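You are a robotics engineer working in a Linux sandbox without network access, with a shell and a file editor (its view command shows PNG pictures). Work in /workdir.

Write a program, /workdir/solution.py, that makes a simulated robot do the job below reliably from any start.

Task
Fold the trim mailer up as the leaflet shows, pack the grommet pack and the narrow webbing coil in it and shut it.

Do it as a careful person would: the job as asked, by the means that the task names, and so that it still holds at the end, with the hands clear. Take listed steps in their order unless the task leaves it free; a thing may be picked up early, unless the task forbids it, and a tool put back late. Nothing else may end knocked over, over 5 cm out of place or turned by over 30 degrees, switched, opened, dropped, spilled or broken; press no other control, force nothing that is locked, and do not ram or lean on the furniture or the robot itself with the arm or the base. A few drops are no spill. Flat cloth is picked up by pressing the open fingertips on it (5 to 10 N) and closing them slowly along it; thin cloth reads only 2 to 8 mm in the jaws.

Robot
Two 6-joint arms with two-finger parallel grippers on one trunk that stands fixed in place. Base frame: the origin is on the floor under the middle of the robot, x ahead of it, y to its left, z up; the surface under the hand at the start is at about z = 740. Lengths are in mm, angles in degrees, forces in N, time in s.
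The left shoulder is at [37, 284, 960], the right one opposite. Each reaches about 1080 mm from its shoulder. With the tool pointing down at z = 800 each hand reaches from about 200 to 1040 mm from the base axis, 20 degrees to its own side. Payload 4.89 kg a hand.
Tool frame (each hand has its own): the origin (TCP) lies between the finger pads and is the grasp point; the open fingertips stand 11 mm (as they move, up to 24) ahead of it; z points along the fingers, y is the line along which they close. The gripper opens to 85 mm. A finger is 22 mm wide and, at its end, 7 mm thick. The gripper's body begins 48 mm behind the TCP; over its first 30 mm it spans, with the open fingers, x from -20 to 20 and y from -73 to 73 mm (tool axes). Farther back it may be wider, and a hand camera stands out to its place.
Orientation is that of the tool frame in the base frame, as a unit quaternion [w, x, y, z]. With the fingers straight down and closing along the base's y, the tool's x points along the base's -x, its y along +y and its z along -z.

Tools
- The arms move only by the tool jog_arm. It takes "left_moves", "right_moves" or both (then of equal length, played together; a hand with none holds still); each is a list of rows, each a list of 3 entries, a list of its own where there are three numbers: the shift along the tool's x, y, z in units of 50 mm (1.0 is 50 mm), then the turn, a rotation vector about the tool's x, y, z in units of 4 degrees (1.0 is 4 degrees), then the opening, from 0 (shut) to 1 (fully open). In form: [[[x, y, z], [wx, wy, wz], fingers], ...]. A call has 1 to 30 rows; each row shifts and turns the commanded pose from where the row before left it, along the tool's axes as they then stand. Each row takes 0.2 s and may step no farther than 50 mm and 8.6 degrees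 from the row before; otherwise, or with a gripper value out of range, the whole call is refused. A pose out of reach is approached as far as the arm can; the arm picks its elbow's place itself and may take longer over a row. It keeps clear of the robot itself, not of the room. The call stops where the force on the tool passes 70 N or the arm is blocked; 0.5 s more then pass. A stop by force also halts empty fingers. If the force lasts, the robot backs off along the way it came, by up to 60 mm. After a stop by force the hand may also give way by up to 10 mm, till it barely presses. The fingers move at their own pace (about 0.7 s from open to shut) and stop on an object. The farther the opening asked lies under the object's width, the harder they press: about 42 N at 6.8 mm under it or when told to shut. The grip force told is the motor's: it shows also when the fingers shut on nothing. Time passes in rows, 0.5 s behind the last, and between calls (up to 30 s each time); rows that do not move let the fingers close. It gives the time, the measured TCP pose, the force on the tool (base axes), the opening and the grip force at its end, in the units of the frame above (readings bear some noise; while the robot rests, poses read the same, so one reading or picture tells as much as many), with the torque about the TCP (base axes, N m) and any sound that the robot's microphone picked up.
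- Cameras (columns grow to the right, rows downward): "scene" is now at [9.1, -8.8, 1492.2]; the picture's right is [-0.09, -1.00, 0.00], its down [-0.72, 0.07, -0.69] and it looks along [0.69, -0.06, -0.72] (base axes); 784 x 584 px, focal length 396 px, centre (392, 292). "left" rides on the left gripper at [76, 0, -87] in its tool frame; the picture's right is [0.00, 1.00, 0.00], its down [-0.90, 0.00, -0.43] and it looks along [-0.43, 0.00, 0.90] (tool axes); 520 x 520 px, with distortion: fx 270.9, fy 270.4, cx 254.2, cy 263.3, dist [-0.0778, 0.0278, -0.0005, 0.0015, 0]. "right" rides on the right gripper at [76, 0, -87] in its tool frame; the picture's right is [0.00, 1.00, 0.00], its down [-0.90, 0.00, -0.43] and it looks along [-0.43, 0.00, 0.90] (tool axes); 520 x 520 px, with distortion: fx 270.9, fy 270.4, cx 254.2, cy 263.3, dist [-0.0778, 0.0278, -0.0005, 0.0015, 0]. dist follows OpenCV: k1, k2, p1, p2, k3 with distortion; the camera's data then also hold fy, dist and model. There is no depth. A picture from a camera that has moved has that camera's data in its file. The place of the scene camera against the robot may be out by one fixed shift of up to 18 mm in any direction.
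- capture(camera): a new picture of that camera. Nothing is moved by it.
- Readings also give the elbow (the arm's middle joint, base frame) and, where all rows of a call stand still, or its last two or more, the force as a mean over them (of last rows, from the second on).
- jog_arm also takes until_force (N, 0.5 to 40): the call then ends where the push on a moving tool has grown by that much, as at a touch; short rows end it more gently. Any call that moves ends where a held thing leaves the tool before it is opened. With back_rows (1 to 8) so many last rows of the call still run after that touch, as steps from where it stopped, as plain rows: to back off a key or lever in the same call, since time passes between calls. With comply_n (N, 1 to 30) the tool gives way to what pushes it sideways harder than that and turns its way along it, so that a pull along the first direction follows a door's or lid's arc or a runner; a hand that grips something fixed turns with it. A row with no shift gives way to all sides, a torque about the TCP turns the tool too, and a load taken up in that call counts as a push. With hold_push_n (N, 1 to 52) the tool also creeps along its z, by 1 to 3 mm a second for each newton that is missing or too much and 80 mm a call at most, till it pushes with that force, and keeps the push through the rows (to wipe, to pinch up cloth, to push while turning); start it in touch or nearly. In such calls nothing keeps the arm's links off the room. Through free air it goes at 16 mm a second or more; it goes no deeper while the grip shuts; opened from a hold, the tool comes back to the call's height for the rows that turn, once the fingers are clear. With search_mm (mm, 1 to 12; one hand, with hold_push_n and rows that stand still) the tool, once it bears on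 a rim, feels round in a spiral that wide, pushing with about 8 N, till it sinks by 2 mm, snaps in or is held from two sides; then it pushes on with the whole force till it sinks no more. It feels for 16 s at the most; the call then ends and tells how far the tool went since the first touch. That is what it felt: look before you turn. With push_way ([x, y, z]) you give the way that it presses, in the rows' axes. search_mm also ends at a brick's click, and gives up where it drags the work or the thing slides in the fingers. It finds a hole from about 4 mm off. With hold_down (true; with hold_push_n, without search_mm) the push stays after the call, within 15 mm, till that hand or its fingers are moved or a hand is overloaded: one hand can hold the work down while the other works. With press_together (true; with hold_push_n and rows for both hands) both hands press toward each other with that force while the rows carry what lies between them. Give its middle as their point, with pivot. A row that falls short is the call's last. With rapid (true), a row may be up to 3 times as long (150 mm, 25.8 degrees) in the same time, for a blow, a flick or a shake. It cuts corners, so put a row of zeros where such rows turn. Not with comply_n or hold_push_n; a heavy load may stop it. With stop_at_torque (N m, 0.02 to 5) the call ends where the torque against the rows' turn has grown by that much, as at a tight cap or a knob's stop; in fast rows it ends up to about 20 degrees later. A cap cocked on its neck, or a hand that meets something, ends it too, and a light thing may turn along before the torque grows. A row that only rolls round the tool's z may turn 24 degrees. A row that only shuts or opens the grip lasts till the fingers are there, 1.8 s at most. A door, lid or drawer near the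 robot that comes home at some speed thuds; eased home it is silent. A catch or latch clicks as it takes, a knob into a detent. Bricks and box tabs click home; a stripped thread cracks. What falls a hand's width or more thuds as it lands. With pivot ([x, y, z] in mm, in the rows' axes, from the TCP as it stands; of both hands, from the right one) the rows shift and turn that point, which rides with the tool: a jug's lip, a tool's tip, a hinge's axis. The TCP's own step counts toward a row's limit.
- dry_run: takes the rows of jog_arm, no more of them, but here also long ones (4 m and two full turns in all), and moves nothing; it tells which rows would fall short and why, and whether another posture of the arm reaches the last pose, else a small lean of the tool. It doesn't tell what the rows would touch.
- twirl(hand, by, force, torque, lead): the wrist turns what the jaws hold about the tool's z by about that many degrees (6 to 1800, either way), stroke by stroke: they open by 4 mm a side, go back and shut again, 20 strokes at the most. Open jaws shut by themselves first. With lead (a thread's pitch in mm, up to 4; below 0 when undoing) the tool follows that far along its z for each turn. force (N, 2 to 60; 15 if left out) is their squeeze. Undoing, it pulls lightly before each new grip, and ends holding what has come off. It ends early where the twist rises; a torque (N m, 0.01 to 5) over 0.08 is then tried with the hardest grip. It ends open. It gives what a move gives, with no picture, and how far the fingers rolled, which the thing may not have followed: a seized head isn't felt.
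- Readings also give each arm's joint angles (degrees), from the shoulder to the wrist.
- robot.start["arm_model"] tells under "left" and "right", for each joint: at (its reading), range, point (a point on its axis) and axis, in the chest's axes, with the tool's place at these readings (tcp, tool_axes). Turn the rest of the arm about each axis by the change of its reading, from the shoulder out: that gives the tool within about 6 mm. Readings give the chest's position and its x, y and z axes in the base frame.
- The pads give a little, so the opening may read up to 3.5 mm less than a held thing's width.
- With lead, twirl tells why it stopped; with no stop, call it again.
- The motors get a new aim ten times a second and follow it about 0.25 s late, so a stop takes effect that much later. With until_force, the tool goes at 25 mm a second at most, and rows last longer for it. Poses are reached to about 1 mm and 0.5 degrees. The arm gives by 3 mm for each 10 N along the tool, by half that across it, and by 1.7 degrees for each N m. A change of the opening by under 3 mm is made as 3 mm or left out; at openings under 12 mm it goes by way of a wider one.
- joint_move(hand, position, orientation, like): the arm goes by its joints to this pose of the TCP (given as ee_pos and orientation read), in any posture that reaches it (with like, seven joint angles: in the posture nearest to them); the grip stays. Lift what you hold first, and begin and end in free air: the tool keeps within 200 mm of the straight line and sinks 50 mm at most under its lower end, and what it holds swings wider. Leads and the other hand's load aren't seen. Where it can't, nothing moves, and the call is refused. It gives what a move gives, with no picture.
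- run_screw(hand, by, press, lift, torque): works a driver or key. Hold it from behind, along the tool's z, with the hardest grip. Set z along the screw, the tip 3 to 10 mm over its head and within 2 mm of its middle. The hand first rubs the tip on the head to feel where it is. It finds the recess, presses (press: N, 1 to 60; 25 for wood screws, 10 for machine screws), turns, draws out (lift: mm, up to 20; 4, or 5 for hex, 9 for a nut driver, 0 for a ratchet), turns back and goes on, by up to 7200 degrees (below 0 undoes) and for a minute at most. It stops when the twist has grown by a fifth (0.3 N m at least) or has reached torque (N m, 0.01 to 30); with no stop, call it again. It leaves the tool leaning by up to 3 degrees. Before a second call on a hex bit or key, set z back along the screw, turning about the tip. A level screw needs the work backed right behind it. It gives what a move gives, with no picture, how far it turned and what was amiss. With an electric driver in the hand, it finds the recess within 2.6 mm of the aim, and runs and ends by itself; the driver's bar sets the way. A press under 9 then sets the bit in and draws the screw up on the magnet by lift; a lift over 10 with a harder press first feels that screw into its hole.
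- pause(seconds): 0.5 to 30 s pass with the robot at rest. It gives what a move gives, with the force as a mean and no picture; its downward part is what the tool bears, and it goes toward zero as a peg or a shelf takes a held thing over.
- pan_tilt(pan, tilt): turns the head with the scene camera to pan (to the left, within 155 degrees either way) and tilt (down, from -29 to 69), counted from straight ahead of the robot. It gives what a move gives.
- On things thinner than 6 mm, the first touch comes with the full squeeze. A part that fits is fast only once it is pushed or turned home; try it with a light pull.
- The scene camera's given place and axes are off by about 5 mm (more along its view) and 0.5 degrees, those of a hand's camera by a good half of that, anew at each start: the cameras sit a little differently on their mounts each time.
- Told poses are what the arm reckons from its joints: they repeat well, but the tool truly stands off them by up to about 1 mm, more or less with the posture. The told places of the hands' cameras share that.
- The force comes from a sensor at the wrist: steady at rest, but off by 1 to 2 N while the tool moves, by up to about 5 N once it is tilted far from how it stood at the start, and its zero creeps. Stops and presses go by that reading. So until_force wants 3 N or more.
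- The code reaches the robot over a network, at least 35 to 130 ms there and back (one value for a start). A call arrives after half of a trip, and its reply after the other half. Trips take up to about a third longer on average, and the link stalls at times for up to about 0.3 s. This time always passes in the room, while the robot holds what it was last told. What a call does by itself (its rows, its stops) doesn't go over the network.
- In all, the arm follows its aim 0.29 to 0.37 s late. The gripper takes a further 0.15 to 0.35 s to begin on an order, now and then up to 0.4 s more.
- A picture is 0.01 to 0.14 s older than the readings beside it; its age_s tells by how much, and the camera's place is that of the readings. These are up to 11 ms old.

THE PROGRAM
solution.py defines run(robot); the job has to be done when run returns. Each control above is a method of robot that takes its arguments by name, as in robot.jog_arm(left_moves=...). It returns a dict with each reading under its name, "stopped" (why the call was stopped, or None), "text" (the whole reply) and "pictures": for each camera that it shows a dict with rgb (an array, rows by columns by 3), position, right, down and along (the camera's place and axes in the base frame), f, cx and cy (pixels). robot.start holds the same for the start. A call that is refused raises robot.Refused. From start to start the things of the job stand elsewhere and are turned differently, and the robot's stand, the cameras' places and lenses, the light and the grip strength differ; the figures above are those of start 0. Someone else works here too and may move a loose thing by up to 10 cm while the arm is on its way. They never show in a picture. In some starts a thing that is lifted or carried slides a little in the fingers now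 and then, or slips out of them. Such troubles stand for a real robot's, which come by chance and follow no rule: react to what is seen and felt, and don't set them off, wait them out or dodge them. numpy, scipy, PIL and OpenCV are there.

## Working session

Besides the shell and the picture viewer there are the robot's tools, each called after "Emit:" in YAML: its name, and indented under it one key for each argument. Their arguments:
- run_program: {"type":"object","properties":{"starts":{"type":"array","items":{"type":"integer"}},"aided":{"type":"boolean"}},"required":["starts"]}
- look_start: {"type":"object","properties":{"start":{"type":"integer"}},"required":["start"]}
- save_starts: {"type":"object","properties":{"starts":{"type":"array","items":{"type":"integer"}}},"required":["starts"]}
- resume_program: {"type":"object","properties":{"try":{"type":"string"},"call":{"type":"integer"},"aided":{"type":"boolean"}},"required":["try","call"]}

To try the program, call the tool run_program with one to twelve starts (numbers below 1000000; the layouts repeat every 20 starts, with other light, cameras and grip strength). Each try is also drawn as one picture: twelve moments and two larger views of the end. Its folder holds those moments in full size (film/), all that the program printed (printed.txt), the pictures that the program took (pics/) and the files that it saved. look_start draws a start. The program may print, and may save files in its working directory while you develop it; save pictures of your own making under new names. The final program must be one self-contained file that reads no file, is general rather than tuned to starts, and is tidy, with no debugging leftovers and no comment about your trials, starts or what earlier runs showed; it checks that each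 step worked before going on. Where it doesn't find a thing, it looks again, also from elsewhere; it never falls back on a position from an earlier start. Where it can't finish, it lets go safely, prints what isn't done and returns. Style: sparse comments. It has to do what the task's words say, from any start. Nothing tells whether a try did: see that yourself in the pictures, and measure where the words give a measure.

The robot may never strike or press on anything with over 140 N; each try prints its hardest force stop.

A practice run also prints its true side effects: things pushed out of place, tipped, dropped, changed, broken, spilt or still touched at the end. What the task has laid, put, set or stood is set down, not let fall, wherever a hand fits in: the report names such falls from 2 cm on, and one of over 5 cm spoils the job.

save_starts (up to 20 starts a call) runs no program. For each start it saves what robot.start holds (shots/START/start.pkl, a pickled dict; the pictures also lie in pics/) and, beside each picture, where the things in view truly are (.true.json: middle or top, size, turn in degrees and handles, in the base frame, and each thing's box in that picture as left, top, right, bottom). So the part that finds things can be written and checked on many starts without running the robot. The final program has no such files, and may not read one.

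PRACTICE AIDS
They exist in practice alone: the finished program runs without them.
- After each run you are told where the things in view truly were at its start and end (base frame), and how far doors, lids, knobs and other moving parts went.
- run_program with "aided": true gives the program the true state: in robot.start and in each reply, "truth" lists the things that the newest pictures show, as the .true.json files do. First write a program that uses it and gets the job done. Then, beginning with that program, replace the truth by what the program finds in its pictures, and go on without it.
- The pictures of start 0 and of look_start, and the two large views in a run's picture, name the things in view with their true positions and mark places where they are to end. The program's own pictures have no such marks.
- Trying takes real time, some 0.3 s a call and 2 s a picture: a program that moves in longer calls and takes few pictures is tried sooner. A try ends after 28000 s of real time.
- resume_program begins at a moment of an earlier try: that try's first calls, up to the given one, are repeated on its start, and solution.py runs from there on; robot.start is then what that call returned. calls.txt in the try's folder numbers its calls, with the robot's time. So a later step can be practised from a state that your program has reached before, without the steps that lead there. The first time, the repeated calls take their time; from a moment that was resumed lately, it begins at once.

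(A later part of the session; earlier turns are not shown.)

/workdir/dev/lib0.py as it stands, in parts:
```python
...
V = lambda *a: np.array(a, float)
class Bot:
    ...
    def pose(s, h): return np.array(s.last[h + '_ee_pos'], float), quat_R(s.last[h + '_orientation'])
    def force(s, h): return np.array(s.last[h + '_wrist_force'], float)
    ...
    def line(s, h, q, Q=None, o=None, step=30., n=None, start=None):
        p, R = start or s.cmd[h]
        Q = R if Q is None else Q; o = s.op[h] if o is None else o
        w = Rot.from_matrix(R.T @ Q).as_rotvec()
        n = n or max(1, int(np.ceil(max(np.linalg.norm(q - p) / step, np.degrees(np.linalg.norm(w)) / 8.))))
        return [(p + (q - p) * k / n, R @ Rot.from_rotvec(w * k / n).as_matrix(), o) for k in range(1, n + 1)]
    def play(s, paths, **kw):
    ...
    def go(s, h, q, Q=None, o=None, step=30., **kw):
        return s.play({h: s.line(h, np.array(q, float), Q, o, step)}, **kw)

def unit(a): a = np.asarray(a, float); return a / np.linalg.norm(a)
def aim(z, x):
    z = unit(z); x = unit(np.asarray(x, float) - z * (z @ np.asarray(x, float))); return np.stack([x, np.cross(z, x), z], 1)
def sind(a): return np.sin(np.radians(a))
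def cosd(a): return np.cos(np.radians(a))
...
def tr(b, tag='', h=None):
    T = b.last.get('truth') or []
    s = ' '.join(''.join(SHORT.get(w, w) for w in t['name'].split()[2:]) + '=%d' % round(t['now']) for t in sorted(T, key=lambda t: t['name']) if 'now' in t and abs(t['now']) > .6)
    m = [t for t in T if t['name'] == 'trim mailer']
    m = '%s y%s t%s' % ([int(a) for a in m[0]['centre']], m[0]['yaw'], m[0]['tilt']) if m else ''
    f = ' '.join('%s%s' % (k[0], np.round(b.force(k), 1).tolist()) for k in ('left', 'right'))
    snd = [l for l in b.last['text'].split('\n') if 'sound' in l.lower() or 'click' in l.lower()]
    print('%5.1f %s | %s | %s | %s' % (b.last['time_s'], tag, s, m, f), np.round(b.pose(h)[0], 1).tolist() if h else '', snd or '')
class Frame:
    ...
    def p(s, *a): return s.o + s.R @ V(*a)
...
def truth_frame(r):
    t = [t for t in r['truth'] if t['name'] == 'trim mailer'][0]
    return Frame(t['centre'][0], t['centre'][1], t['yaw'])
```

Emit:
run_program:
  starts: [5]
  aided: true

```text
start 5: the program ran to its end; ended at 96 s after 42 calls; force stops 0; side effects: to box is still touched; picture: runs/004_start5/film.png
truly, at the start (base frame, mm): trim mailer middle [690.0, 30.0, 741.0], turned -90.0 degrees; grommet pack middle [751.0, -246.0, 748.0], turned 20.0 degrees; trim mailer inside top [694.0, 30.0, 743.0], turned -90.0 degrees; narrow webbing coil middle [818.0, 324.0, 748.0], turned -70.0 degrees; trim mailer left inner wall middle [691.0, 216.0, 741.0], turned to 0.0 degrees (shut 90.0, open 0.0); trim mailer left front ear middle [606.0, 145.0, 741.0], turned to -0.0 degrees (shut 90.0, open 0.0); trim mailer left wall top middle [691.0, 185.0, 741.0], turned to 0.0 degrees (shut 90.0, open 0.0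); trim mailer left outer wall middle [691.0, 152.0, 741.0], turned to -0.0 degrees (shut 90.0, open 0.0); trim mailer right front ear middle [606.0, -85.0, 741.0], turned to -0.0 degrees (shut 90.0, open 0.0); trim mailer right inner wall middle [689.0, -157.0, 741.0], turned to 0.0 degrees (shut 90.0, open 0.0); trim mailer right wall top middle [690.0, -125.0, 741.0], turned to 0.0 degrees (shut 90.0, open 0.0); trim mailer right outer wall middle [690.0, -93.0, 741.0], turned to -0.0 degrees (shut 90.0, open 0.0); trim mailer left back ear middle [775.0, 144.0, 741.0], turned to 0.0 degrees (shut 90.0, open 0.0); trim mailer front wall middle [605.0, 30.0, 741.0], turned to 0.0 degrees (shut 90.0, open 0.0); trim mailer right back ear middle [774.0, -85.0, 741.0], turned to 0.0 degrees (shut 90.0, open 0.0); trim mailer back wall middle [776.0, 29.0, 741.0], turned to -0.0 degrees (shut 90.0, open 0.0)
truly, at the end (base frame, mm): trim mailer middle [691.0, 30.0, 741.0], turned -90.0 degrees; grommet pack middle [751.0, -246.0, 748.0], turned 20.0 degrees; trim mailer inside top [695.0, 30.0, 743.0], turned -90.0 degrees; narrow webbing coil middle [818.0, 324.0, 748.0], turned -70.0 degrees; trim mailer front wall middle [606.0, 30.0, 742.0], turned to 0.3 degrees (shut 90.0, open 0.0); trim mailer left outer wall middle [691.0, 152.0, 741.0], turned to 0.0 degrees (shut 90.0, open 0.0); trim mailer left back ear middle [775.0, 144.0, 742.0], turned to 0.0 degrees (shut 90.0, open 0.0); trim mailer back wall middle [777.0, 30.0, 741.0], turned to 0.0 degrees (shut 90.0, open 0.0); trim mailer left wall top middle [691.0, 184.0, 742.0], turned to -0.0 degrees (shut 90.0, open 0.0); trim mailer right front ear middle [607.0, -85.0, 742.0], turned to -0.0 degrees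 (shut 90.0, open 0.0); trim mailer left front ear middle [607.0, 144.0, 742.0], turned to -0.0 degrees (shut 90.0, open 0.0); trim mailer left inner wall middle [691.0, 216.0, 742.0], turned to -0.0 degrees (shut 90.0, open 0.0); trim mailer right outer wall middle [691.0, -93.0, 741.0], turned to -0.0 degrees (shut 90.0, open 0.0); trim mailer left lid wing middle [861.0, 133.0, 741.0], turned to 0.0 degrees (shut 90.0, open 0.0); trim mailer lid middle [860.0, 30.0, 741.0], turned to -0.0 degrees (shut 90.0, open 0.0); trim mailer right wall top middle [691.0, -125.0, 742.0], turned to 0.0 degrees (shut 90.0, open 0.0)
truly, parts that move: trim mailer left inner wall turns from 90 (shut) to 0 (open) degrees: 0 at the start, 0 to 0 on the way, -0 at the end; trim mailer left front ear turns from 90 (shut) to 0 (open) degrees: -0 at the start, -0 to -0 on the way, -0 at the end; trim mailer left wall top turns from 90 (shut) to 0 (open) degrees: 0 at the start, 0 to 0 on the way, -0 at the end; trim mailer left outer wall turns from 90 (shut) to 0 (open) degrees: -0 at the start, -0 to -0 on the way, 0 at the end; trim mailer right front ear turns from 90 (shut) to 0 (open) degrees: -0 at the start, -0 to -0 on the way, -0 at the end; trim mailer right inner wall turns from 90 (shut) to 0 (open) degrees: 0 at the start, 0 to 0 on the way, 0 at the end; trim mailer right wall top turns from 90 (shut) to 0 (open) degrees: 0 at the start, 0 to 0 on the way, 0 at the end; trim mailer right outer wall turns from 90 (shut) to 0 (open) degrees: -0 at the start, -0 to -0 on the way, -0 at the end
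 |  | [691, 30, 741] y-90.0 t0 | l[-0.3, 0.3, 3.5] r[0.2, 0.7, -0.2] [566.3, -4.7, 771.4] 
 23.1 a10 |  | [691, 30, 741] y-90.0 t0 | l[-0.8, 0.0, 4.1] r[0.5, -0.1, -0.6] [567.1, -4.8, 775.4] 
 24.4 a15 |  | [691, 30, 741] y-90.0 t0 | l[-1.2, 0.0, 3.9] r[0.1, 0.6, -0.1] [568.1, -4.8, 779.7] 
 25.6 a20 |  | [691, 30, 741] y-90.0 t0 | l[-0.6, 0.2, 3.6] r[0.5, 0.6, 0.0] [568.7, -4.4, 784.8] 
 27.3 a30 |  | [691, 30, 741] y-90.0 t0 | l[-1.0, -0.2, 3.7] r[-0.3, 0.2, -0.2] [573.0, -4.8, 794.2] 
 28.8 a40 |  | [691, 30, 741] y-90.0 t0 | l[-0.7, 0.0, 3.6] r[-0.2, 0.2, 0.5] [579.0, -4.9, 797.0] 
 30.4 a50 |  | [691, 30, 741] y-90.0 t0 | l[-0.7, 0.2, 3.7] r[-0.3, 0.7, -0.4] [585.5, -4.6, 802.7] 
 31.9 d30 |  | [691, 30, 741] y-90.0 t0 | l[-0.7, 0.2, 3.8] r[0.9, 1.1, 0.4] [595.5, -5.3, 795.4] 
 32.9 d40 |  | [691, 30, 741] y-90.0 t0 | l[-0.9, 0.3, 3.7] r[-0.3, 0.4, 0.1] [604.8, -4.7, 795.2] 
 34.0 d50 |  | [691, 30, 741] y-90.0 t0 | l[-1.4, 0.1, 3.5] r[0.0, 0.3, 0.1] [615.3, -5.1, 795.5] 
 35.1 d57 |  | [691, 30, 741] y-90.0 t0 | l[-0.8, 0.1, 3.5] r[0.2, 0.2, 0.0] [621.4, -4.8, 795.4] 
 36.5 d40 |  | [691, 30, 741] y-90.0 t0 | l[-0.6, -0.2, 3.5] r[0.7, 0.4, -0.1] [605.5, -4.9, 796.0] 
 38.0 d20 |  | [691, 30, 741] y-90.0 t0 | l[-0.9, 0.0, 3.9] r[0.0, 0.7, -0.2] [585.6, -4.7, 795.8] 
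 40.3 d57 |  | [691, 30, 741] y-90.0 t0 | l[-1.0, 0.2, 3.6] r[-1.0, 0.7, -0.2] [621.7, -4.9, 795.6] 
 41.3 d65 |  | [691, 30, 741] y-90.0 t0 | l[-0.8, 0.3, 3.8] r[-0.4, 0.9, -0.3] [630.4, -5.1, 795.5] 
 42.4 d75 |  | [691, 30, 741] y-90.0 t0 | l[-0.7, -0.1, 3.8] r[-0.5, 0.8, 0.2] [640.4, -5.7, 796.0] 
 44.1 d50 |  | [691, 30, 741] y-90.0 t0 | l[-1.3, -0.1, 3.1] r[0.0, 0.2, 0.9] [614.5, -5.4, 795.9] 
 46.0 d20 |  | [691, 30, 741] y-90.0 t0 | l[-1.1, 0.4, 3.8] r[-0.5, -0.4, -0.6] [584.8, -5.1, 795.9] 
 48.8 d75 |  | [691, 30, 741] y-90.0 t0 | l[-0.7, -0.1, 3.1] r[-0.5, -0.4, -0.2] [640.2, -5.7, 795.9] 
 49.9 d85 |  | [691, 30, 741] y-90.0 t0 | l[-1.0, 0.1, 3.5] r[-1.1, 0.4, 0.4] [650.0, -5.2, 795.7] 
 51.0 d95 |  | [691, 30, 741] y-90.0 t0 | l[-1.0, 0.4, 3.4] r[-0.7, 0.4, 0.7] [659.6, -4.6, 795.9] 
 53.0 d60 |  | [691, 30, 741] y-90.0 t0 | l[-0.7, 0.2, 3.2] r[0.0, -0.1, -0.4] [624.9, -5.2, 795.8] 
 55.3 d20 |  | [691, 30, 741] y-90.0 t0 | l[-0.8, 0.3, 3.4] r[0.6, 0.2, 0.0] [585.4, -5.3, 795.5] 
 65.8 rest |  | [691, 30, 741] y-90.0 t0 | l[-0.9, 0.2, 3.7] r[0.5, 0.2, 0.0] [585.3, -5.2, 795.4] 
 96.4 rest |  | [691, 30, 741] y-90.0 t0 | l[-1.2, 0.6, 3.4] r[0.4, 0.3, 0.2] [585.3, -5.2, 795.4]
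```

```bash
cd /workdir; head -34 runs/004_start5/printed.txt | grep -v -e joint -e elbow -e chest
```

```text
  3.5 over |  | [690, 30, 741] y-90.0 t0 | l[0.2, 0.0, -0.2] r[-0.2, -0.1, 0.2] [560.4, 30.1, 770.6] 
STOP stopped in row 6 (right hand): the force on the tool changed by as much as was asked; the commanded pose now lies on the row's line, as far along as the tool got
  5.2 table |  | [690, 30, 741] y-90.0 t0 | l[0.3, 0.2, -0.5] r[-0.5, 0.3, 0.9] [560.3, 29.9, 764.3] 
time_s: 5.2
left_ee_pos: [614.8, 225.9, 987.8]
left_orientation: [0.0, 0.0, 1.0, 0.0]
left_wrist_force: [0.3, 0.2, -0.5]
left_moment: [-0.04, 0.04, 0.02]
left_width: 85.1
left_gripper_force: 0.0
right_ee_pos: [560.3, 29.9, 764.3]
right_orientation: [0.001, 0.001, 1.0, 0.001]
right_wrist_force: [-0.5, 0.3, 0.9]
right_moment: [-0.05, -0.06, 0.02]
right_width: 0.0
right_gripper_force: 25.2
head pan, tilt: [2.7, 45.8]
stopped in row 6 (right hand): the force on the tool changed by as much as was asked; the commanded pose now lies on the row's line, as far along as the tool got
  6.3 rest |  | [690, 30, 741] y-90.0 t0 | l[0.1, 0.3, -0.2] r[-0.5, 0.3, 0.1] [560.3, 29.9, 764.3] 
 10.7 over |  | [690, 30, 741] y-90.0 t0 | l[-0.6, 0.2, 1.8] r[-0.3, 0.6, -0.3] [719.7, 93.4, 772.5] 
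STOP stopped in row 8 (left hand): the force on the tool changed by as much as was asked; the commanded pose now lies on the row's line, as far along as the tool got
 13.0 hold |  | [691, 30, 741] y-90.0 t0 | l[-1.0, 0.1, 4.5] r[0.1, 0.7, -0.3] [720.6, 93.4, 766.0] 
 14.0 rest |  | [690, 30, 741] y-90.0 t0 | l[0.4, 0.2, 4.2] r[0.0, 0.7, -0.2] [720.3, 93.4, 766.1] 
 14.9 more |  | [690, 30, 741] y-90.0 t0 | l[-0.2, -0.2, 6.7] r[0.1, 0.5, -0.4] [720.3, 93.5, 765.5] 
 16.0 low |  | [690, 30, 741] y-90.0 t0 | l[0.0, -0.1, 6.7] r[0.8, 0.6, 0.4] [557.6, -5.4, 765.2] 
STOP stopped in row 11 (right hand): the force on the tool changed by as much as was asked; the commanded pose now lies on the row's line, as far along as the tool got
 18.8 edge |  | [691, 30, 741] y-90.0 t0 | l[-0.9, 0.1, 3.1] r[-0.2, 0.2, 0.4] [565.4, -4.7, 765.1] 
```

```bash
cd /workdir; cat >> dev/lib0.py <<'EOF'

def push(b, h, poses, way, n, **kw):
    R = b.cmd[h][1]
    r = b.play({h: poses}, hold_push_n=n, push_way=[float(a) for a in R.T @ unit(way)], **kw)
    b.cmd[h] = b.pose(h)
    return r
def still(b, h, n): return [(b.cmd[h][0], b.cmd[h][1], b.op[h])] * n
def tail(r): return r['text'].split('head pan')[-1].split('\n', 1)[-1]
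EOF
cat dev/lib0.py > solution.py; cat >> solution.py <<'EOF'

def run(robot):
    b = Bot(robot); M = truth_frame(robot.start)
    R = aim([0,0,-1], M.d(0,-1,0))
    b.go('right', M.p(35,-130,70), R, 0.)
    RL = aim(M.d(sind(35),-.2,-cosd(35)), M.d(0,-1,0))
    b.go('left', M.p(-50,25,80)-24*RL[:,2], RL, 0.)
    b.go('left', M.p(-50,25,10)-24*RL[:,2], RL, 0.); tr(b,'over','left')
    r=push(b,'left',still(b,'left',8),[0,0,-1],20,hold_down=True); tr(b,'hold','left'); print(tail(r))
    b.go('right', M.p(35,-128,25.3)); tr(b,'low','right')
    r=push(b,'right',still(b,'right',6),M.d(0,1,0),5); tr(b,'edge','right'); print(tail(r))
    p0=b.pose('right')[0]
    for k in range(4):
        r=push(b,'right',b.line('right',b.cmd['right'][0]+V(0,0,8),step=2),M.d(0,1,0),5); tr(b,'up','right'); print(tail(r))
    robot.capture(camera='right'); robot.capture(camera='left')
    for d in (30,40,50,57,40,20,57,65,75,50,20,75,85,95,60,20):
        b.go('right', p0+M.d(0,d,30), step=5); tr(b,'d%d'%d,'right')
    b.last=robot.pause(seconds=10); tr(b,'rest','right')
    b.last=robot.pause(seconds=30); tr(b,'rest','right')
EOF
```

```text
(no output)
```

Emit:
run_program:
  starts: [5]
  aided: true

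```text
start 5: the program ran to its end; ended at 83 s after 30 calls; force stops 0; side effects: to box is still touched; picture: runs/005_start5/film.png
truly, at the start (base frame, mm): trim mailer middle [690.0, 30.0, 741.0], turned -90.0 degrees; grommet pack middle [751.0, -246.0, 748.0], turned 20.0 degrees; trim mailer inside top [694.0, 30.0, 743.0], turned -90.0 degrees; narrow webbing coil middle [818.0, 324.0, 748.0], turned -70.0 degrees; trim mailer left inner wall middle [691.0, 216.0, 741.0], turned to 0.0 degrees (shut 90.0, open 0.0); trim mailer left front ear middle [606.0, 145.0, 741.0], turned to -0.0 degrees (shut 90.0, open 0.0); trim mailer left wall top middle [691.0, 185.0, 741.0], turned to 0.0 degrees (shut 90.0, open 0.0); trim mailer left outer wall middle [691.0, 152.0, 741.0], turned to -0.0 degrees (shut 90.0, open 0.0); trim mailer right front ear middle [606.0, -85.0, 741.0], turned to -0.0 degrees (shut 90.0, open 0.0); trim mailer right inner wall middle [689.0, -157.0, 741.0], turned to 0.0 degrees (shut 90.0, open 0.0); trim mailer right wall top middle [690.0, -125.0, 741.0], turned to 0.0 degrees (shut 90.0, open 0.0); trim mailer right outer wall middle [690.0, -93.0, 741.0], turned to -0.0 degrees (shut 90.0, open 0.0); trim mailer left back ear middle [775.0, 144.0, 741.0], turned to 0.0 degrees (shut 90.0, open 0.0); trim mailer front wall middle [605.0, 30.0, 741.0], turned to 0.0 degrees (shut 90.0, open 0.0); trim mailer right back ear middle [774.0, -85.0, 741.0], turned to 0.0 degrees (shut 90.0, open 0.0); trim mailer back wall middle [776.0, 29.0, 741.0], turned to -0.0 degrees (shut 90.0, open 0.0)
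truly, at the end (base frame, mm): trim mailer middle [693.0, 29.0, 741.0], turned -90.0 degrees; grommet pack middle [751.0, -246.0, 748.0], turned 20.0 degrees; trim mailer inside top [697.0, 29.0, 743.0], turned -90.0 degrees; narrow webbing coil middle [818.0, 324.0, 748.0], turned -70.0 degrees; trim mailer front wall middle [607.0, 29.0, 742.0], turned to 0.6 degrees (shut 90.0, open 0.0); trim mailer left outer wall middle [692.0, 152.0, 742.0], turned to 0.0 degrees (shut 90.0, open 0.0); trim mailer left back ear middle [776.0, 145.0, 742.0], turned to 0.0 degrees (shut 90.0, open 0.0); trim mailer back wall middle [778.0, 30.0, 741.0], turned to 0.0 degrees (shut 90.0, open 0.0); trim mailer left wall top middle [691.0, 184.0, 742.0], turned to -0.0 degrees (shut 90.0, open 0.0); trim mailer right front ear middle [609.0, -86.0, 742.0], turned to -0.0 degrees (shut 90.0, open 0.0); trim mailer left front ear middle [607.0, 143.0, 742.0], turned to 0.0 degrees (shut 90.0, open 0.0); trim mailer left inner wall middle [691.0, 216.0, 742.0], turned to -0.0 degrees (shut 90.0, open 0.0); trim mailer right outer wall middle [694.0, -93.0, 742.0], turned to 0.1 degrees (shut 90.0, open 0.0); trim mailer left lid wing middle [862.0, 134.0, 741.0], turned to 0.0 degrees (shut 90.0, open 0.0); trim mailer lid middle [862.0, 31.0, 742.0], turned to -0.0 degrees (shut 90.0, open 0.0); trim mailer right wall top middle [694.0, -126.0, 742.0], turned to -0.0 degrees (shut 90.0, open 0.0)
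truly, parts that move: trim mailer left inner wall turns from 90 (shut) to 0 (open) degrees: 0 at the start, 0 to 0 on the way, -0 at the end; trim mailer left front ear turns from 90 (shut) to 0 (open) degrees: -0 at the start, -0 to -0 on the way, 0 at the end; trim mailer left wall top turns from 90 (shut) to 0 (open) degrees: 0 at the start, 0 to 0 on the way, -0 at the end; trim mailer left outer wall turns from 90 (shut) to 0 (open) degrees: -0 at the start, -0 to -0 on the way, 0 at the end; trim mailer right front ear turns from 90 (shut) to 0 (open) degrees: -0 at the start, -0 to -0 on the way, -0 at the end; trim mailer right inner wall turns from 90 (shut) to 0 (open) degrees: 0 at the start, 0 to 0 on the way, 0 at the end; trim mailer right wall top turns from 90 (shut) to 0 (open) degrees: 0 at the start, 0 to 0 on the way, -0 at the end; trim mailer right outer wall turns from 90 (shut) to 0 (open) degrees: -0 at the start, -0 to 0.2 on the way, 0.1 at the end
0, 741] y-90.0 t0 | l[-6.1, 0.3, 19.0] r[0.4, 0.4, 0.6] [562.4, -4.9, 765.7] 
 11.2 edge |  | [692, 30, 741] y-90.0 t0 | l[-3.1, 0.9, 19.4] r[-3.5, -0.1, 0.8] [567.1, -5.9, 765.1] 
, tilt: [2.7, 45.8]
 12.8 up | Fw=1 | [692, 29, 741] y-90.0 t0 | l[-2.7, 0.3, 20.0] r[0.3, 0.9, -0.5] [569.2, -5.7, 773.4] 
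, tilt: [2.7, 45.8]
 14.3 up |  | [692, 29, 741] y-90.0 t0 | l[-2.6, 0.9, 20.0] r[-0.3, -0.2, 0.2] [575.3, -5.4, 781.7] 
, tilt: [2.7, 45.8]
 15.7 up |  | [692, 29, 741] y-90.0 t0 | l[-2.7, 0.5, 19.6] r[-0.3, 0.1, 0.7] [580.9, -4.8, 789.3] 
, tilt: [2.7, 45.8]
 17.2 up |  | [692, 29, 741] y-90.0 t0 | l[-2.8, 0.8, 20.5] r[-0.6, 0.2, 0.4] [586.5, -4.8, 797.9] 
, tilt: [2.7, 45.8]
 18.6 d30 |  | [692, 29, 741] y-90.0 t0 | l[-2.3, 0.2, 20.1] r[-0.4, 0.4, 0.8] [596.8, -6.6, 794.5] 
 19.7 d40 |  | [692, 29, 741] y-90.0 t0 | l[-2.2, 0.8, 20.4] r[0.0, 0.2, 0.2] [606.4, -6.1, 795.0] 
 20.8 d50 |  | [692, 29, 741] y-90.0 t0 | l[-2.3, 0.6, 19.7] r[0.0, 1.2, 0.1] [616.5, -6.5, 795.6] 
 21.9 d57 |  | [692, 29, 741] y-90.0 t0 | l[-2.8, 0.8, 20.1] r[0.3, 1.0, -0.1] [623.4, -6.2, 794.8] 
 23.3 d40 |  | [692, 29, 741] y-90.0 t0 | l[-2.5, 0.8, 20.0] r[0.8, 0.4, 0.4] [607.1, -6.3, 794.9] 
 24.8 d20 |  | [692, 29, 741] y-90.0 t0 | l[-2.2, 0.8, 19.5] r[0.1, 0.5, 0.2] [587.3, -6.2, 794.6] 
 27.0 d57 |  | [692, 29, 741] y-90.0 t0 | l[-2.5, 0.8, 19.9] r[-0.2, -0.2, 0.1] [623.6, -6.2, 794.7] 
 28.1 d65 |  | [692, 29, 741] y-90.0 t0 | l[-2.4, 0.4, 19.9] r[-0.3, -0.4, 1.0] [632.0, -6.3, 794.8] 
 29.2 d75 |  | [692, 29, 741] y-90.0 t0 | l[-2.3, 0.3, 19.8] r[-0.1, 0.3, 0.0] [641.7, -6.7, 794.5] 
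 30.8 d50 |  | [692, 29, 741] y-90.0 t0 | l[-2.4, 0.4, 19.6] r[0.1, 0.4, 0.7] [616.7, -6.7, 795.4] 
 32.7 d20 |  | [692, 29, 741] y-90.0 t0 | l[-2.3, 0.7, 19.8] r[-0.3, 0.6, 0.7] [587.4, -6.3, 794.5] 
 35.6 d75 |  | [692, 29, 741] y-90.0 t0 | l[-2.1, 0.8, 20.0] r[-0.4, -0.2, 0.2] [641.7, -6.5, 795.3] 
 36.7 d85 |  | [692, 29, 741] y-90.0 t0 | l[-2.2, 0.6, 20.0] r[-0.9, 0.9, 0.0] [651.2, -6.7, 794.7] 
 37.7 d95 |  | [692, 29, 741] y-90.0 t0 | l[-2.5, 0.4, 20.1] r[-1.0, 1.0, 0.2] [661.3, -6.2, 794.4] 
 39.8 d60 |  | [692, 29, 741] y-90.0 t0 | l[-1.6, 0.4, 19.7] r[0.5, 0.0, 0.0] [626.5, -6.1, 795.3] 
 42.1 d20 |  | [692, 29, 741] y-90.0 t0 | l[-2.1, 0.7, 19.3] r[0.3, 0.6, 0.2] [587.0, -6.1, 795.0] 
 52.6 rest |  | [692, 29, 741] y-90.0 t0 | l[-1.9, 0.4, 19.6] r[0.5, 0.7, 0.2] [587.2, -6.1, 795.1] 
 83.2 rest |  | [693, 29, 741] y-90.0 t0 | l[-1.7, 0.5, 19.5] r[0.6, 0.6, 0.4] [587.2, -6.2, 795.1]
```

```bash
cd /workdir; head -22 $(ls -d runs/* | tail -1)/printed.txt
```

```text
  6.0 over |  | [690, 30, 741] y-90.0 t0 | l[-0.7, 0.1, 1.1] r[-0.2, -0.1, 0.6] [719.9, 93.9, 769.1] 
  8.3 hold |  | [690, 30, 741] y-90.0 t0 | l[-6.1, 0.8, 18.8] r[-0.2, -0.1, 0.6] [719.9, 94.2, 764.6] 
, tilt: [2.7, 45.8]
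  9.4 low |  | [690, 30, 741] y-90.0 t0 | l[-6.1, 0.3, 19.0] r[0.4, 0.4, 0.6] [562.4, -4.9, 765.7] 
 11.2 edge |  | [692, 30, 741] y-90.0 t0 | l[-3.1, 0.9, 19.4] r[-3.5, -0.1, 0.8] [567.1, -5.9, 765.1] 
, tilt: [2.7, 45.8]
 12.8 up | Fw=1 | [692, 29, 741] y-90.0 t0 | l[-2.7, 0.3, 20.0] r[0.3, 0.9, -0.5] [569.2, -5.7, 773.4] 
, tilt: [2.7, 45.8]
 14.3 up |  | [692, 29, 741] y-90.0 t0 | l[-2.6, 0.9, 20.0] r[-0.3, -0.2, 0.2] [575.3, -5.4, 781.7] 
, tilt: [2.7, 45.8]
 15.7 up |  | [692, 29, 741] y-90.0 t0 | l[-2.7, 0.5, 19.6] r[-0.3, 0.1, 0.7] [580.9, -4.8, 789.3] 
, tilt: [2.7, 45.8]
 17.2 up |  | [692, 29, 741] y-90.0 t0 | l[-2.8, 0.8, 20.5] r[-0.6, 0.2, 0.4] [586.5, -4.8, 797.9] 
, tilt: [2.7, 45.8]
 18.6 d30 |  | [692, 29, 741] y-90.0 t0 | l[-2.3, 0.2, 20.1] r[-0.4, 0.4, 0.8] [596.8, -6.6, 794.5] 
 19.7 d40 |  | [692, 29, 741] y-90.0 t0 | l[-2.2, 0.8, 20.4] r[0.0, 0.2, 0.2] [606.4, -6.1, 795.0] 
 20.8 d50 |  | [692, 29, 741] y-90.0 t0 | l[-2.3, 0.6, 19.7] r[0.0, 1.2, 0.1] [616.5, -6.5, 795.6] 
 21.9 d57 |  | [692, 29, 741] y-90.0 t0 | l[-2.8, 0.8, 20.1] r[0.3, 1.0, -0.1] [623.4, -6.2, 794.8] 
 23.3 d40 |  | [692, 29, 741] y-90.0 t0 | l[-2.5, 0.8, 20.0] r[0.8, 0.4, 0.4] [607.1, -6.3, 794.9] 
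 24.8 d20 |  | [692, 29, 741] y-90.0 t0 | l[-2.2, 0.8, 19.5] r[0.1, 0.5, 0.2] [587.3, -6.2, 794.6] 
 27.0 d57 |  | [692, 29, 741] y-90.0 t0 | l[-2.5, 0.8, 19.9] r[-0.2, -0.2, 0.1] [623.6, -6.2, 794.7] 
 28.1 d65 |  | [692, 29, 741] y-90.0 t0 | l[-2.4, 0.4, 19.9] r[-0.3, -0.4, 1.0] [632.0, -6.3, 794.8] 
```

```bash
cd /workdir; cat dev/lib0.py > solution.py; cat >> solution.py <<'EOF'

def run(robot):
    b = Bot(robot); M = truth_frame(robot.start)
    R = aim([0,0,-1], M.d(0,-1,0))
    b.go('right', M.p(35,-130,70), R, 0.)
    RL = aim(M.d(sind(35),0,-cosd(35)), M.d(0,-1,0))
    b.go('left', M.p(-50,25,80)-24*RL[:,2], RL, 0.)
    b.go('left', M.p(-50,25,10)-24*RL[:,2], RL, 0.)
    r=push(b,'left',still(b,'left',8),[0,0,-1],35,hold_down=True); tr(b,'hold','left')
    for name,tilt,xa,n in (('x0',0,(0,-1,0),8),('x3',3,(0,-1,0),8),('y0',0,(1,0,0),8),('y7',7,(1,0,0),8),('y12',12,(1,0,0),10)):
        R=aim(M.d(0,sind(tilt),-cosd(tilt)),M.d(*xa))
        w=11 if xa[1] else 7
        tip=lambda u,v,z: M.p(u,v,z+w*sind(tilt))-24.3*R[:,2]
        b.cmd['right']=b.pose('right')
        b.go('right', tip(35,-118-w,20),R); b.cmd['right']=b.pose('right')
        b.go('right', tip(35,-118-w,.5),R); tr(b,name+' low','right')
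        r=push(b,'right',still(b,'right',8),M.d(0,1,0),n); tr(b,'edge','right')
        p0=b.cmd['right'][0]
        b.play({'right':[(p0+M.d(0,57*(1-cosd(a))+1,57*sind(a)),R,0.) for a in (8,16,24,32,40,48)]}); tr(b,'arc','right')
        b.go('right', b.cmd['right'][0]+M.d(0,-40,0)); tr(b,'off','right')
        if [t for t in b.last['truth'] if t['name'].endswith('front wall')][0]['now']>3: break
EOF
```

```text
(no output)
```

Emit:
run_program:
  starts: [5]
  aided: true

```text
start 5: the program ran to its end; ended at 47 s after 29 calls; force stops 0; side effects: to box is still touched; picture: runs/006_start5/film.png
truly, at the start (base frame, mm): trim mailer middle [690.0, 30.0, 741.0], turned -90.0 degrees; grommet pack middle [751.0, -246.0, 748.0], turned 20.0 degrees; trim mailer inside top [694.0, 30.0, 743.0], turned -90.0 degrees; narrow webbing coil middle [818.0, 324.0, 748.0], turned -70.0 degrees; trim mailer left inner wall middle [691.0, 216.0, 741.0], turned to 0.0 degrees (shut 90.0, open 0.0); trim mailer left front ear middle [606.0, 145.0, 741.0], turned to -0.0 degrees (shut 90.0, open 0.0); trim mailer left wall top middle [691.0, 185.0, 741.0], turned to 0.0 degrees (shut 90.0, open 0.0); trim mailer left outer wall middle [691.0, 152.0, 741.0], turned to -0.0 degrees (shut 90.0, open 0.0); trim mailer right front ear middle [606.0, -85.0, 741.0], turned to -0.0 degrees (shut 90.0, open 0.0); trim mailer right inner wall middle [689.0, -157.0, 741.0], turned to 0.0 degrees (shut 90.0, open 0.0); trim mailer right wall top middle [690.0, -125.0, 741.0], turned to 0.0 degrees (shut 90.0, open 0.0); trim mailer right outer wall middle [690.0, -93.0, 741.0], turned to -0.0 degrees (shut 90.0, open 0.0); trim mailer left back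 ear middle [775.0, 144.0, 741.0], turned to 0.0 degrees (shut 90.0, open 0.0); trim mailer front wall middle [605.0, 30.0, 741.0], turned to 0.0 degrees (shut 90.0, open 0.0); trim mailer right back ear middle [774.0, -85.0, 741.0], turned to 0.0 degrees (shut 90.0, open 0.0); trim mailer back wall middle [776.0, 29.0, 741.0], turned to -0.0 degrees (shut 90.0, open 0.0)
truly, at the end (base frame, mm): trim mailer middle [694.0, 29.0, 741.0], turned -89.0 degrees; trim mailer inside top [698.0, 30.0, 743.0], turned -89.0 degrees; narrow webbing coil middle [818.0, 324.0, 748.0], turned -70.0 degrees; trim mailer left outer wall middle [692.0, 152.0, 742.0], turned to 0.1 degrees (shut 90.0, open 0.0); trim mailer left back ear middle [776.0, 146.0, 742.0], turned to 0.1 degrees (shut 90.0, open 0.0); trim mailer front wall middle [609.0, 28.0, 742.0], turned to 0.0 degrees (shut 90.0, open 0.0); trim mailer back wall middle [779.0, 31.0, 741.0], turned to 0.0 degrees (shut 90.0, open 0.0); trim mailer left wall top middle [691.0, 184.0, 742.0], turned to -0.0 degrees (shut 90.0, open 0.0); trim mailer right front ear middle [612.0, -87.0, 742.0], turned to -0.0 degrees (shut 90.0, open 0.0); trim mailer left front ear middle [608.0, 143.0, 742.0], turned to 0.0 degrees (shut 90.0, open 0.0); trim mailer left inner wall middle [691.0, 216.0, 742.0], turned to -0.0 degrees (shut 90.0, open 0.0); trim mailer left lid wing middle [862.0, 136.0, 741.0], turned to 0.0 degrees (shut 90.0, open 0.0); trim mailer lid middle [863.0, 32.0, 742.0], turned to -0.0 degrees (shut 90.0, open 0.0); trim mailer right outer wall middle [696.0, -93.0, 742.0], turned to 0.2 degrees (shut 90.0, open 0.0); trim mailer right back ear middle [780.0, -84.0, 742.0], turned to 0.0 degrees (shut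 90.0, open 0.0); trim mailer right wall top middle [696.0, -125.0, 742.0], turned to -0.0 degrees (shut 90.0, open 0.0)
truly, parts that move: trim mailer left inner wall turns from 90 (shut) to 0 (open) degrees: 0 at the start, 0 to 0 on the way, -0 at the end; trim mailer left front ear turns from 90 (shut) to 0 (open) degrees: -0 at the start, -0 to -0 on the way, 0 at the end; trim mailer left wall top turns from 90 (shut) to 0 (open) degrees: 0 at the start, 0 to 0 on the way, -0 at the end; trim mailer left outer wall turns from 90 (shut) to 0 (open) degrees: -0 at the start, -0 to 0.1 on the way, 0.1 at the end; trim mailer right front ear turns from 90 (shut) to 0 (open) degrees: -0 at the start, -0 to -0 on the way, -0 at the end; trim mailer right inner wall turns from 90 (shut) to 0 (open) degrees: 0 at the start, 0 to 0 on the way, 0 at the end; trim mailer right wall top turns from 90 (shut) to 0 (open) degrees: 0 at the start, 0 to 0 on the way, -0 at the end; trim mailer right outer wall turns from 90 (shut) to 0 (open) degrees: -0 at the start, -0 to 0.3 on the way, 0.2 at the end
  8.3 hold |  | [690, 30, 741] y-90.0 t0 | l[-8.9, 0.3, 34.1] r[0.8, -0.4, 0.4] [715.0, 94.1, 763.8] 
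 10.9 x0 low |  | [690, 30, 741] y-90.0 t0 | l[-8.6, 0.1, 34.9] r[-0.1, 0.2, 1.5] [561.1, -5.1, 764.7] 
 13.2 edge |  | [692, 30, 741] y-90.0 t0 | l[-5.9, 0.4, 35.1] r[-7.3, -0.8, 0.5] [567.1, -5.5, 764.4] 
 15.1 arc |  | [693, 30, 741] y-89.0 t0 | l[-4.6, 0.6, 35.2] r[0.2, 0.3, -0.3] [589.1, -5.2, 807.5] 
 16.2 off |  | [693, 30, 741] y-89.0 t0 | l[-3.3, 0.7, 34.5] r[0.5, 0.2, 0.2] [548.7, -5.7, 807.6] 
 18.0 x3 low |  | [693, 30, 741] y-89.0 t0 | l[-5.0, 0.3, 35.8] r[0.7, 0.5, 0.3] [559.4, -5.4, 765.4] 
 20.3 edge |  | [693, 30, 741] y-89.0 t0 | l[-3.3, 0.7, 34.6] r[-7.3, 0.0, 0.9] [567.5, -5.9, 765.1] 
 22.3 arc |  | [694, 29, 741] y-89.0 t0 | l[-2.6, 0.5, 34.8] r[0.0, 0.5, 0.2] [589.0, -5.2, 808.2] 
 23.4 off |  | [694, 29, 741] y-89.0 t0 | l[-2.4, 1.0, 34.4] r[0.2, 0.2, 1.1] [548.6, -5.6, 807.3] 
 27.3 y0 low |  | [694, 29, 741] y-89.0 t0 | l[-2.3, 0.5, 34.8] r[0.0, -0.2, -0.1] [565.3, -4.7, 764.7] 
 29.6 edge |  | [694, 29, 741] y-89.0 t0 | l[-2.3, 0.3, 34.6] r[-2.9, 0.7, 4.2] [579.0, -4.7, 766.9] 
 31.4 arc |  | [694, 29, 741] y-89.0 t0 | l[-3.0, 0.8, 35.2] r[0.2, -0.2, -0.8] [599.8, -4.9, 807.6] 
 32.5 off |  | [694, 29, 741] y-89.0 t0 | l[-2.0, 0.8, 34.6] r[-0.5, 0.6, 0.4] [559.2, -5.3, 807.4] 
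 34.3 y7 low |  | [694, 29, 741] y-89.0 t0 | l[-2.7, 0.4, 35.3] r[-0.2, 0.6, 0.7] [561.8, -5.9, 764.9] 
 36.5 edge |  | [694, 29, 741] y-89.0 t0 | l[-2.0, 0.6, 34.5] r[-2.2, -0.1, 4.2] [575.5, -5.5, 766.4] 
 38.4 arc |  | [694, 29, 741] y-89.0 t0 | l[-2.5, 0.8, 34.6] r[-0.5, 1.0, -0.5] [595.8, -5.8, 807.9] 
 39.5 off |  | [694, 29, 741] y-89.0 t0 | l[-1.7, 0.8, 34.3] r[0.6, 0.4, 0.5] [556.4, -5.8, 807.3] 
 41.3 y12 low |  | [694, 29, 741] y-89.0 t0 | l[-2.3, 0.2, 35.1] r[-0.4, 0.4, 0.3] [559.1, -5.0, 766.3] 
 43.6 edge |  | [694, 29, 741] y-89.0 t0 | l[-1.7, 0.6, 34.5] r[-1.5, 0.7, 2.9] [576.9, -4.6, 766.7] 
 45.5 arc |  | [694, 29, 741] y-89.0 t0 | l[-2.2, 0.4, 34.8] r[-0.1, 0.2, 0.2] [597.3, -5.0, 807.6] 
 46.5 off |  | [694, 29, 741] y-89.0 t0 | l[-1.6, 0.7, 33.8] r[-0.1, 0.3, 0.3] [557.3, -4.7, 808.0]
```

```bash
cd /workdir; cat dev/lib0.py > solution.py; cat >> solution.py <<'EOF'

def run(robot):
    b = Bot(robot); M = truth_frame(robot.start)
    RL = aim(M.d(sind(35),0,-cosd(35)), M.d(0,-1,0))
    b.go('left', M.p(-65,25,80)-24*RL[:,2], RL, 0.)
    b.go('left', M.p(-65,25,10)-24*RL[:,2], RL, 0.)
    r=push(b,'left',still(b,'left',8),[0,0,-1],35,hold_down=True); tr(b,'hold','left')
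    for tilt in (10,20,30,45):
        R=aim(M.d(0,sind(tilt),-cosd(tilt)),M.d(1,0,0))
        s=np.sign(R[:,1]@M.d(0,1,0))
        off=R@V(0,-s*42.5,11)
        def T(tag): tr(b,tag+' tip %s'%np.round(M.R.T@(b.pose('right')[0]+off-M.o),1))
        b.cmd['right']=b.pose('right')
        b.go('right', M.p(50,-122,30)-off,R,1.); b.cmd['right']=b.pose('right')
        b.go('right', M.p(50,-122,8)-off,R)
        r=push(b,'right',still(b,'right',6),M.d(0,0,-1),3); T('%d table'%tilt)
        r=push(b,'right',still(b,'right',8),M.d(0,1,0),8); T('edge')
        p0=b.cmd['right'][0]
        b.play({'right':[(p0+M.d(0,57*(1-cosd(a))+1,57*sind(a)),R,1.) for a in (8,16,24)]}); T('arc')
        b.go('right', b.cmd['right'][0]+M.d(0,-25,0)); T('off')
        if [t for t in b.last['truth'] if t['name'].endswith('front wall')][0]['now']>3: break
EOF
```

```text
(no output)
```

Emit:
run_program:
  starts: [5]
  aided: true

```text
start 5: the program ran to its end; ended at 42 s after 27 calls; force stops 0; side effects: to box is still touched; picture: runs/007_start5/film.png
truly, at the start (base frame, mm): trim mailer middle [690.0, 30.0, 741.0], turned -90.0 degrees; grommet pack middle [751.0, -246.0, 748.0], turned 20.0 degrees; trim mailer inside top [694.0, 30.0, 743.0], turned -90.0 degrees; narrow webbing coil middle [818.0, 324.0, 748.0], turned -70.0 degrees; trim mailer left inner wall middle [691.0, 216.0, 741.0], turned to 0.0 degrees (shut 90.0, open 0.0); trim mailer left front ear middle [606.0, 145.0, 741.0], turned to -0.0 degrees (shut 90.0, open 0.0); trim mailer left wall top middle [691.0, 185.0, 741.0], turned to 0.0 degrees (shut 90.0, open 0.0); trim mailer left outer wall middle [691.0, 152.0, 741.0], turned to -0.0 degrees (shut 90.0, open 0.0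); trim mailer right front ear middle [606.0, -85.0, 741.0], turned to -0.0 degrees (shut 90.0, open 0.0); trim mailer right inner wall middle [689.0, -157.0, 741.0], turned to 0.0 degrees (shut 90.0, open 0.0); trim mailer right wall top middle [690.0, -125.0, 741.0], turned to 0.0 degrees (shut 90.0, open 0.0); trim mailer right outer wall middle [690.0, -93.0, 741.0], turned to -0.0 degrees (shut 90.0, open 0.0); trim mailer left back ear middle [775.0, 144.0, 741.0], turned to 0.0 degrees (shut 90.0, open 0.0); trim mailer front wall middle [605.0, 30.0, 741.0], turned to 0.0 degrees (shut 90.0, open 0.0); trim mailer right back ear middle [774.0, -85.0, 741.0], turned to 0.0 degrees (shut 90.0, open 0.0); trim mailer back wall middle [776.0, 29.0, 741.0], turned to -0.0 degrees (shut 90.0, open 0.0)
truly, at the end (base frame, mm): trim mailer middle [691.0, 30.0, 741.0], turned -90.0 degrees; grommet pack middle [751.0, -246.0, 748.0], turned 20.0 degrees; trim mailer inside top [695.0, 30.0, 743.0], turned -90.0 degrees; narrow webbing coil middle [818.0, 324.0, 748.0], turned -70.0 degrees; trim mailer left outer wall middle [692.0, 152.0, 742.0], turned to 0.1 degrees (shut 90.0, open 0.0); trim mailer left back ear middle [776.0, 144.0, 742.0], turned to 0.1 degrees (shut 90.0, open 0.0); trim mailer left wall top middle [692.0, 185.0, 742.0], turned to -0.0 degrees (shut 90.0, open 0.0); trim mailer front wall middle [606.0, 30.0, 742.0], turned to 0.0 degrees (shut 90.0, open 0.0); trim mailer right front ear middle [606.0, -85.0, 742.0], turned to -0.0 degrees (shut 90.0, open 0.0); trim mailer back wall middle [777.0, 29.0, 741.0], turned to 0.0 degrees (shut 90.0, open 0.0); trim mailer left inner wall middle [692.0, 216.0, 742.0], turned to -0.0 degrees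 (shut 90.0, open 0.0); trim mailer left front ear middle [608.0, 145.0, 742.0], turned to 0.0 degrees (shut 90.0, open 0.0); trim mailer right outer wall middle [690.0, -93.0, 742.0], turned to -0.0 degrees (shut 90.0, open 0.0); trim mailer left lid wing middle [862.0, 132.0, 742.0], turned to 0.0 degrees (shut 90.0, open 0.0); trim mailer right wall top middle [690.0, -125.0, 742.0], turned to -0.0 degrees (shut 90.0, open 0.0); trim mailer lid middle [861.0, 29.0, 742.0], turned to -0.0 degrees (shut 90.0, open 0.0)
truly, parts that move: trim mailer left inner wall turns from 90 (shut) to 0 (open) degrees: 0 at the start, 0 to 0 on the way, -0 at the end; trim mailer left front ear turns from 90 (shut) to 0 (open) degrees: -0 at the start, -0 to -0 on the way, 0 at the end; trim mailer left wall top turns from 90 (shut) to 0 (open) degrees: 0 at the start, 0 to 0 on the way, -0 at the end; trim mailer left outer wall turns from 90 (shut) to 0 (open) degrees: -0 at the start, -0 to 0.1 on the way, 0.1 at the end; trim mailer right front ear turns from 90 (shut) to 0 (open) degrees: -0 at the start, -0 to -0 on the way, -0 at the end; trim mailer right inner wall turns from 90 (shut) to 0 (open) degrees: 0 at the start, 0 to 0 on the way, -0 at the end; trim mailer right wall top turns from 90 (shut) to 0 (open) degrees: 0 at the start, 0 to 0 on the way, -0 at the end; trim mailer right outer wall turns from 90 (shut) to 0 (open) degrees: -0 at the start, -0 to -0 on the way, -0 at the end
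  5.8 hold |  | [690, 30, 741] y-90.0 t0 | l[-9.6, 0.4, 34.0] r[0.0, 0.2, 0.6] [715.0, 108.9, 763.5] 
 12.6 10 table tip [  50.  -121.4    3.3] |  | [691, 30, 741] y-90.0 t0 | l[-8.9, 0.6, 33.8] r[0.3, 0.8, -0.1]  
 14.8 edge tip [  49.  -107.3    3.8] |  | [691, 30, 741] y-90.0 t0 | l[-8.5, 0.0, 33.8] r[-0.3, 0.5, 1.9]  
 16.1 arc tip [  49.9 -101.1   26.6] |  | [691, 30, 741] y-90.0 t0 | l[-8.4, 0.4, 34.0] r[0.5, 0.3, 0.3]  
 17.0 off tip [  49.3 -126.3   26.3] |  | [691, 30, 741] y-90.0 t0 | l[-6.6, 0.4, 32.9] r[0.3, 0.4, 1.0]  
 20.8 20 table tip [  49.1 -121.6    5.9] |  | [691, 30, 741] y-90.0 t0 | l[-6.5, 0.0, 33.2] r[0.0, 1.3, 1.3]  
 23.0 edge tip [  49.7 -104.6    5. ] |  | [691, 30, 741] y-90.0 t0 | l[-6.7, 0.8, 33.6] r[-0.6, -0.4, 0.3]  
 24.3 arc tip [ 48.9 -98.6  28.8] |  | [691, 30, 741] y-90.0 t0 | l[-5.8, 0.2, 33.2] r[-0.1, 1.0, 0.3]  
 25.2 off tip [  49.3 -123.9   28.6] |  | [691, 30, 741] y-90.0 t0 | l[-5.8, 0.2, 33.0] r[0.3, 0.6, 1.0]  
 29.0 30 table tip [  50.1 -122.1    4.7] |  | [691, 30, 741] y-90.0 t0 | l[-6.5, 0.4, 35.1] r[0.2, 0.3, 1.0]  
 31.3 edge tip [  49.9 -107.5    5.8] |  | [691, 30, 741] y-90.0 t0 | l[-6.5, 0.5, 35.8] r[-2.2, 1.2, 3.3]  
 32.5 arc tip [  49.5 -100.9   27.9] |  | [691, 30, 741] y-90.0 t0 | l[-6.7, 0.9, 35.7] r[-1.1, 1.1, 0.6]  
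 33.4 off tip [  50.2 -126.4   27.9] |  | [691, 30, 741] y-90.0 t0 | l[-6.6, 0.1, 35.4] r[-0.4, 1.1, 0.8]  
 37.2 45 table tip [  50.1 -122.3    7.4] |  | [691, 30, 741] y-90.0 t0 | l[-6.3, 0.2, 35.4] r[-0.6, 1.4, 1.9]  
 39.5 edge tip [  49.4 -108.1    7.3] |  | [691, 30, 741] y-90.0 t0 | l[-6.0, 0.3, 35.5] r[-0.9, 0.8, 1.8]  
 40.9 arc tip [  49.7 -102.4   29.4] |  | [691, 30, 741] y-90.0 t0 | l[-6.3, 0.3, 35.6] r[-0.9, 0.9, 1.5]  
 41.7 off tip [  50.  -127.3   30. ] |  | [691, 30, 741] y-90.0 t0 | l[-5.5, 0.5, 35.0] r[-0.2, 0.0, 0.2]
```

```bash
cd /workdir; cat dev/lib0.py > solution.py; cat >> solution.py <<'EOF'

def run(robot):
    b = Bot(robot); M = truth_frame(robot.start)
    RL = aim(M.d(sind(35),0,-cosd(35)), M.d(0,-1,0))
    b.go('left', M.p(-65,25,80)-24*RL[:,2], RL, 0.)
    b.go('left', M.p(-65,25,10)-24*RL[:,2], RL, 0.)
    r=push(b,'left',still(b,'left',8),[0,0,-1],35,hold_down=True)
    ang=lambda:[t for t in b.last['truth'] if t['name'].endswith('front wall')][0]['now']
    for tilt in (12,6,18):
        R=aim(M.d(0,sind(tilt),-cosd(tilt)),M.d(1,0,0))
        s=np.sign(R[:,1]@M.d(0,1,0))
        off=R@V(0,-s*42.5,11)
        def T(tag): print(tag,np.round(M.R.T@(b.pose('right')[0]+off-M.o),1)[1:],np.round(M.R.T@b.force('right'),1)[1:],ang(),b.last['right_width'])
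        b.cmd['right']=b.pose('right')
        b.go('right', M.p(50,-119,30)-off,R,1.); b.cmd['right']=b.pose('right')
        b.go('right', M.p(50,-119,8)-off,R); T('%d over'%tilt)
        b.go('right', M.p(50,-119,-5)-off,R,step=1.5,until_force=4); T('table')
        b.go('right', b.cmd['right'][0]+V(0,0,-1)); T('down')
        for k in range(14):
            b.go('right', b.cmd['right'][0]+M.d(0,1,0)); T('step')
            if (M.R.T@b.force('right'))[1]<-7: break
        p0=b.cmd['right'][0]
        b.play({'right':[(p0+M.d(0,57*(1-cosd(a))+.5,57*sind(a)),R,1.) for a in (8,16,24)]}); T('arc')
        b.go('right', b.cmd['right'][0]+M.d(0,-25,0)); T('off')
        if ang()>3: break
EOF
```

```text
(no output)
```

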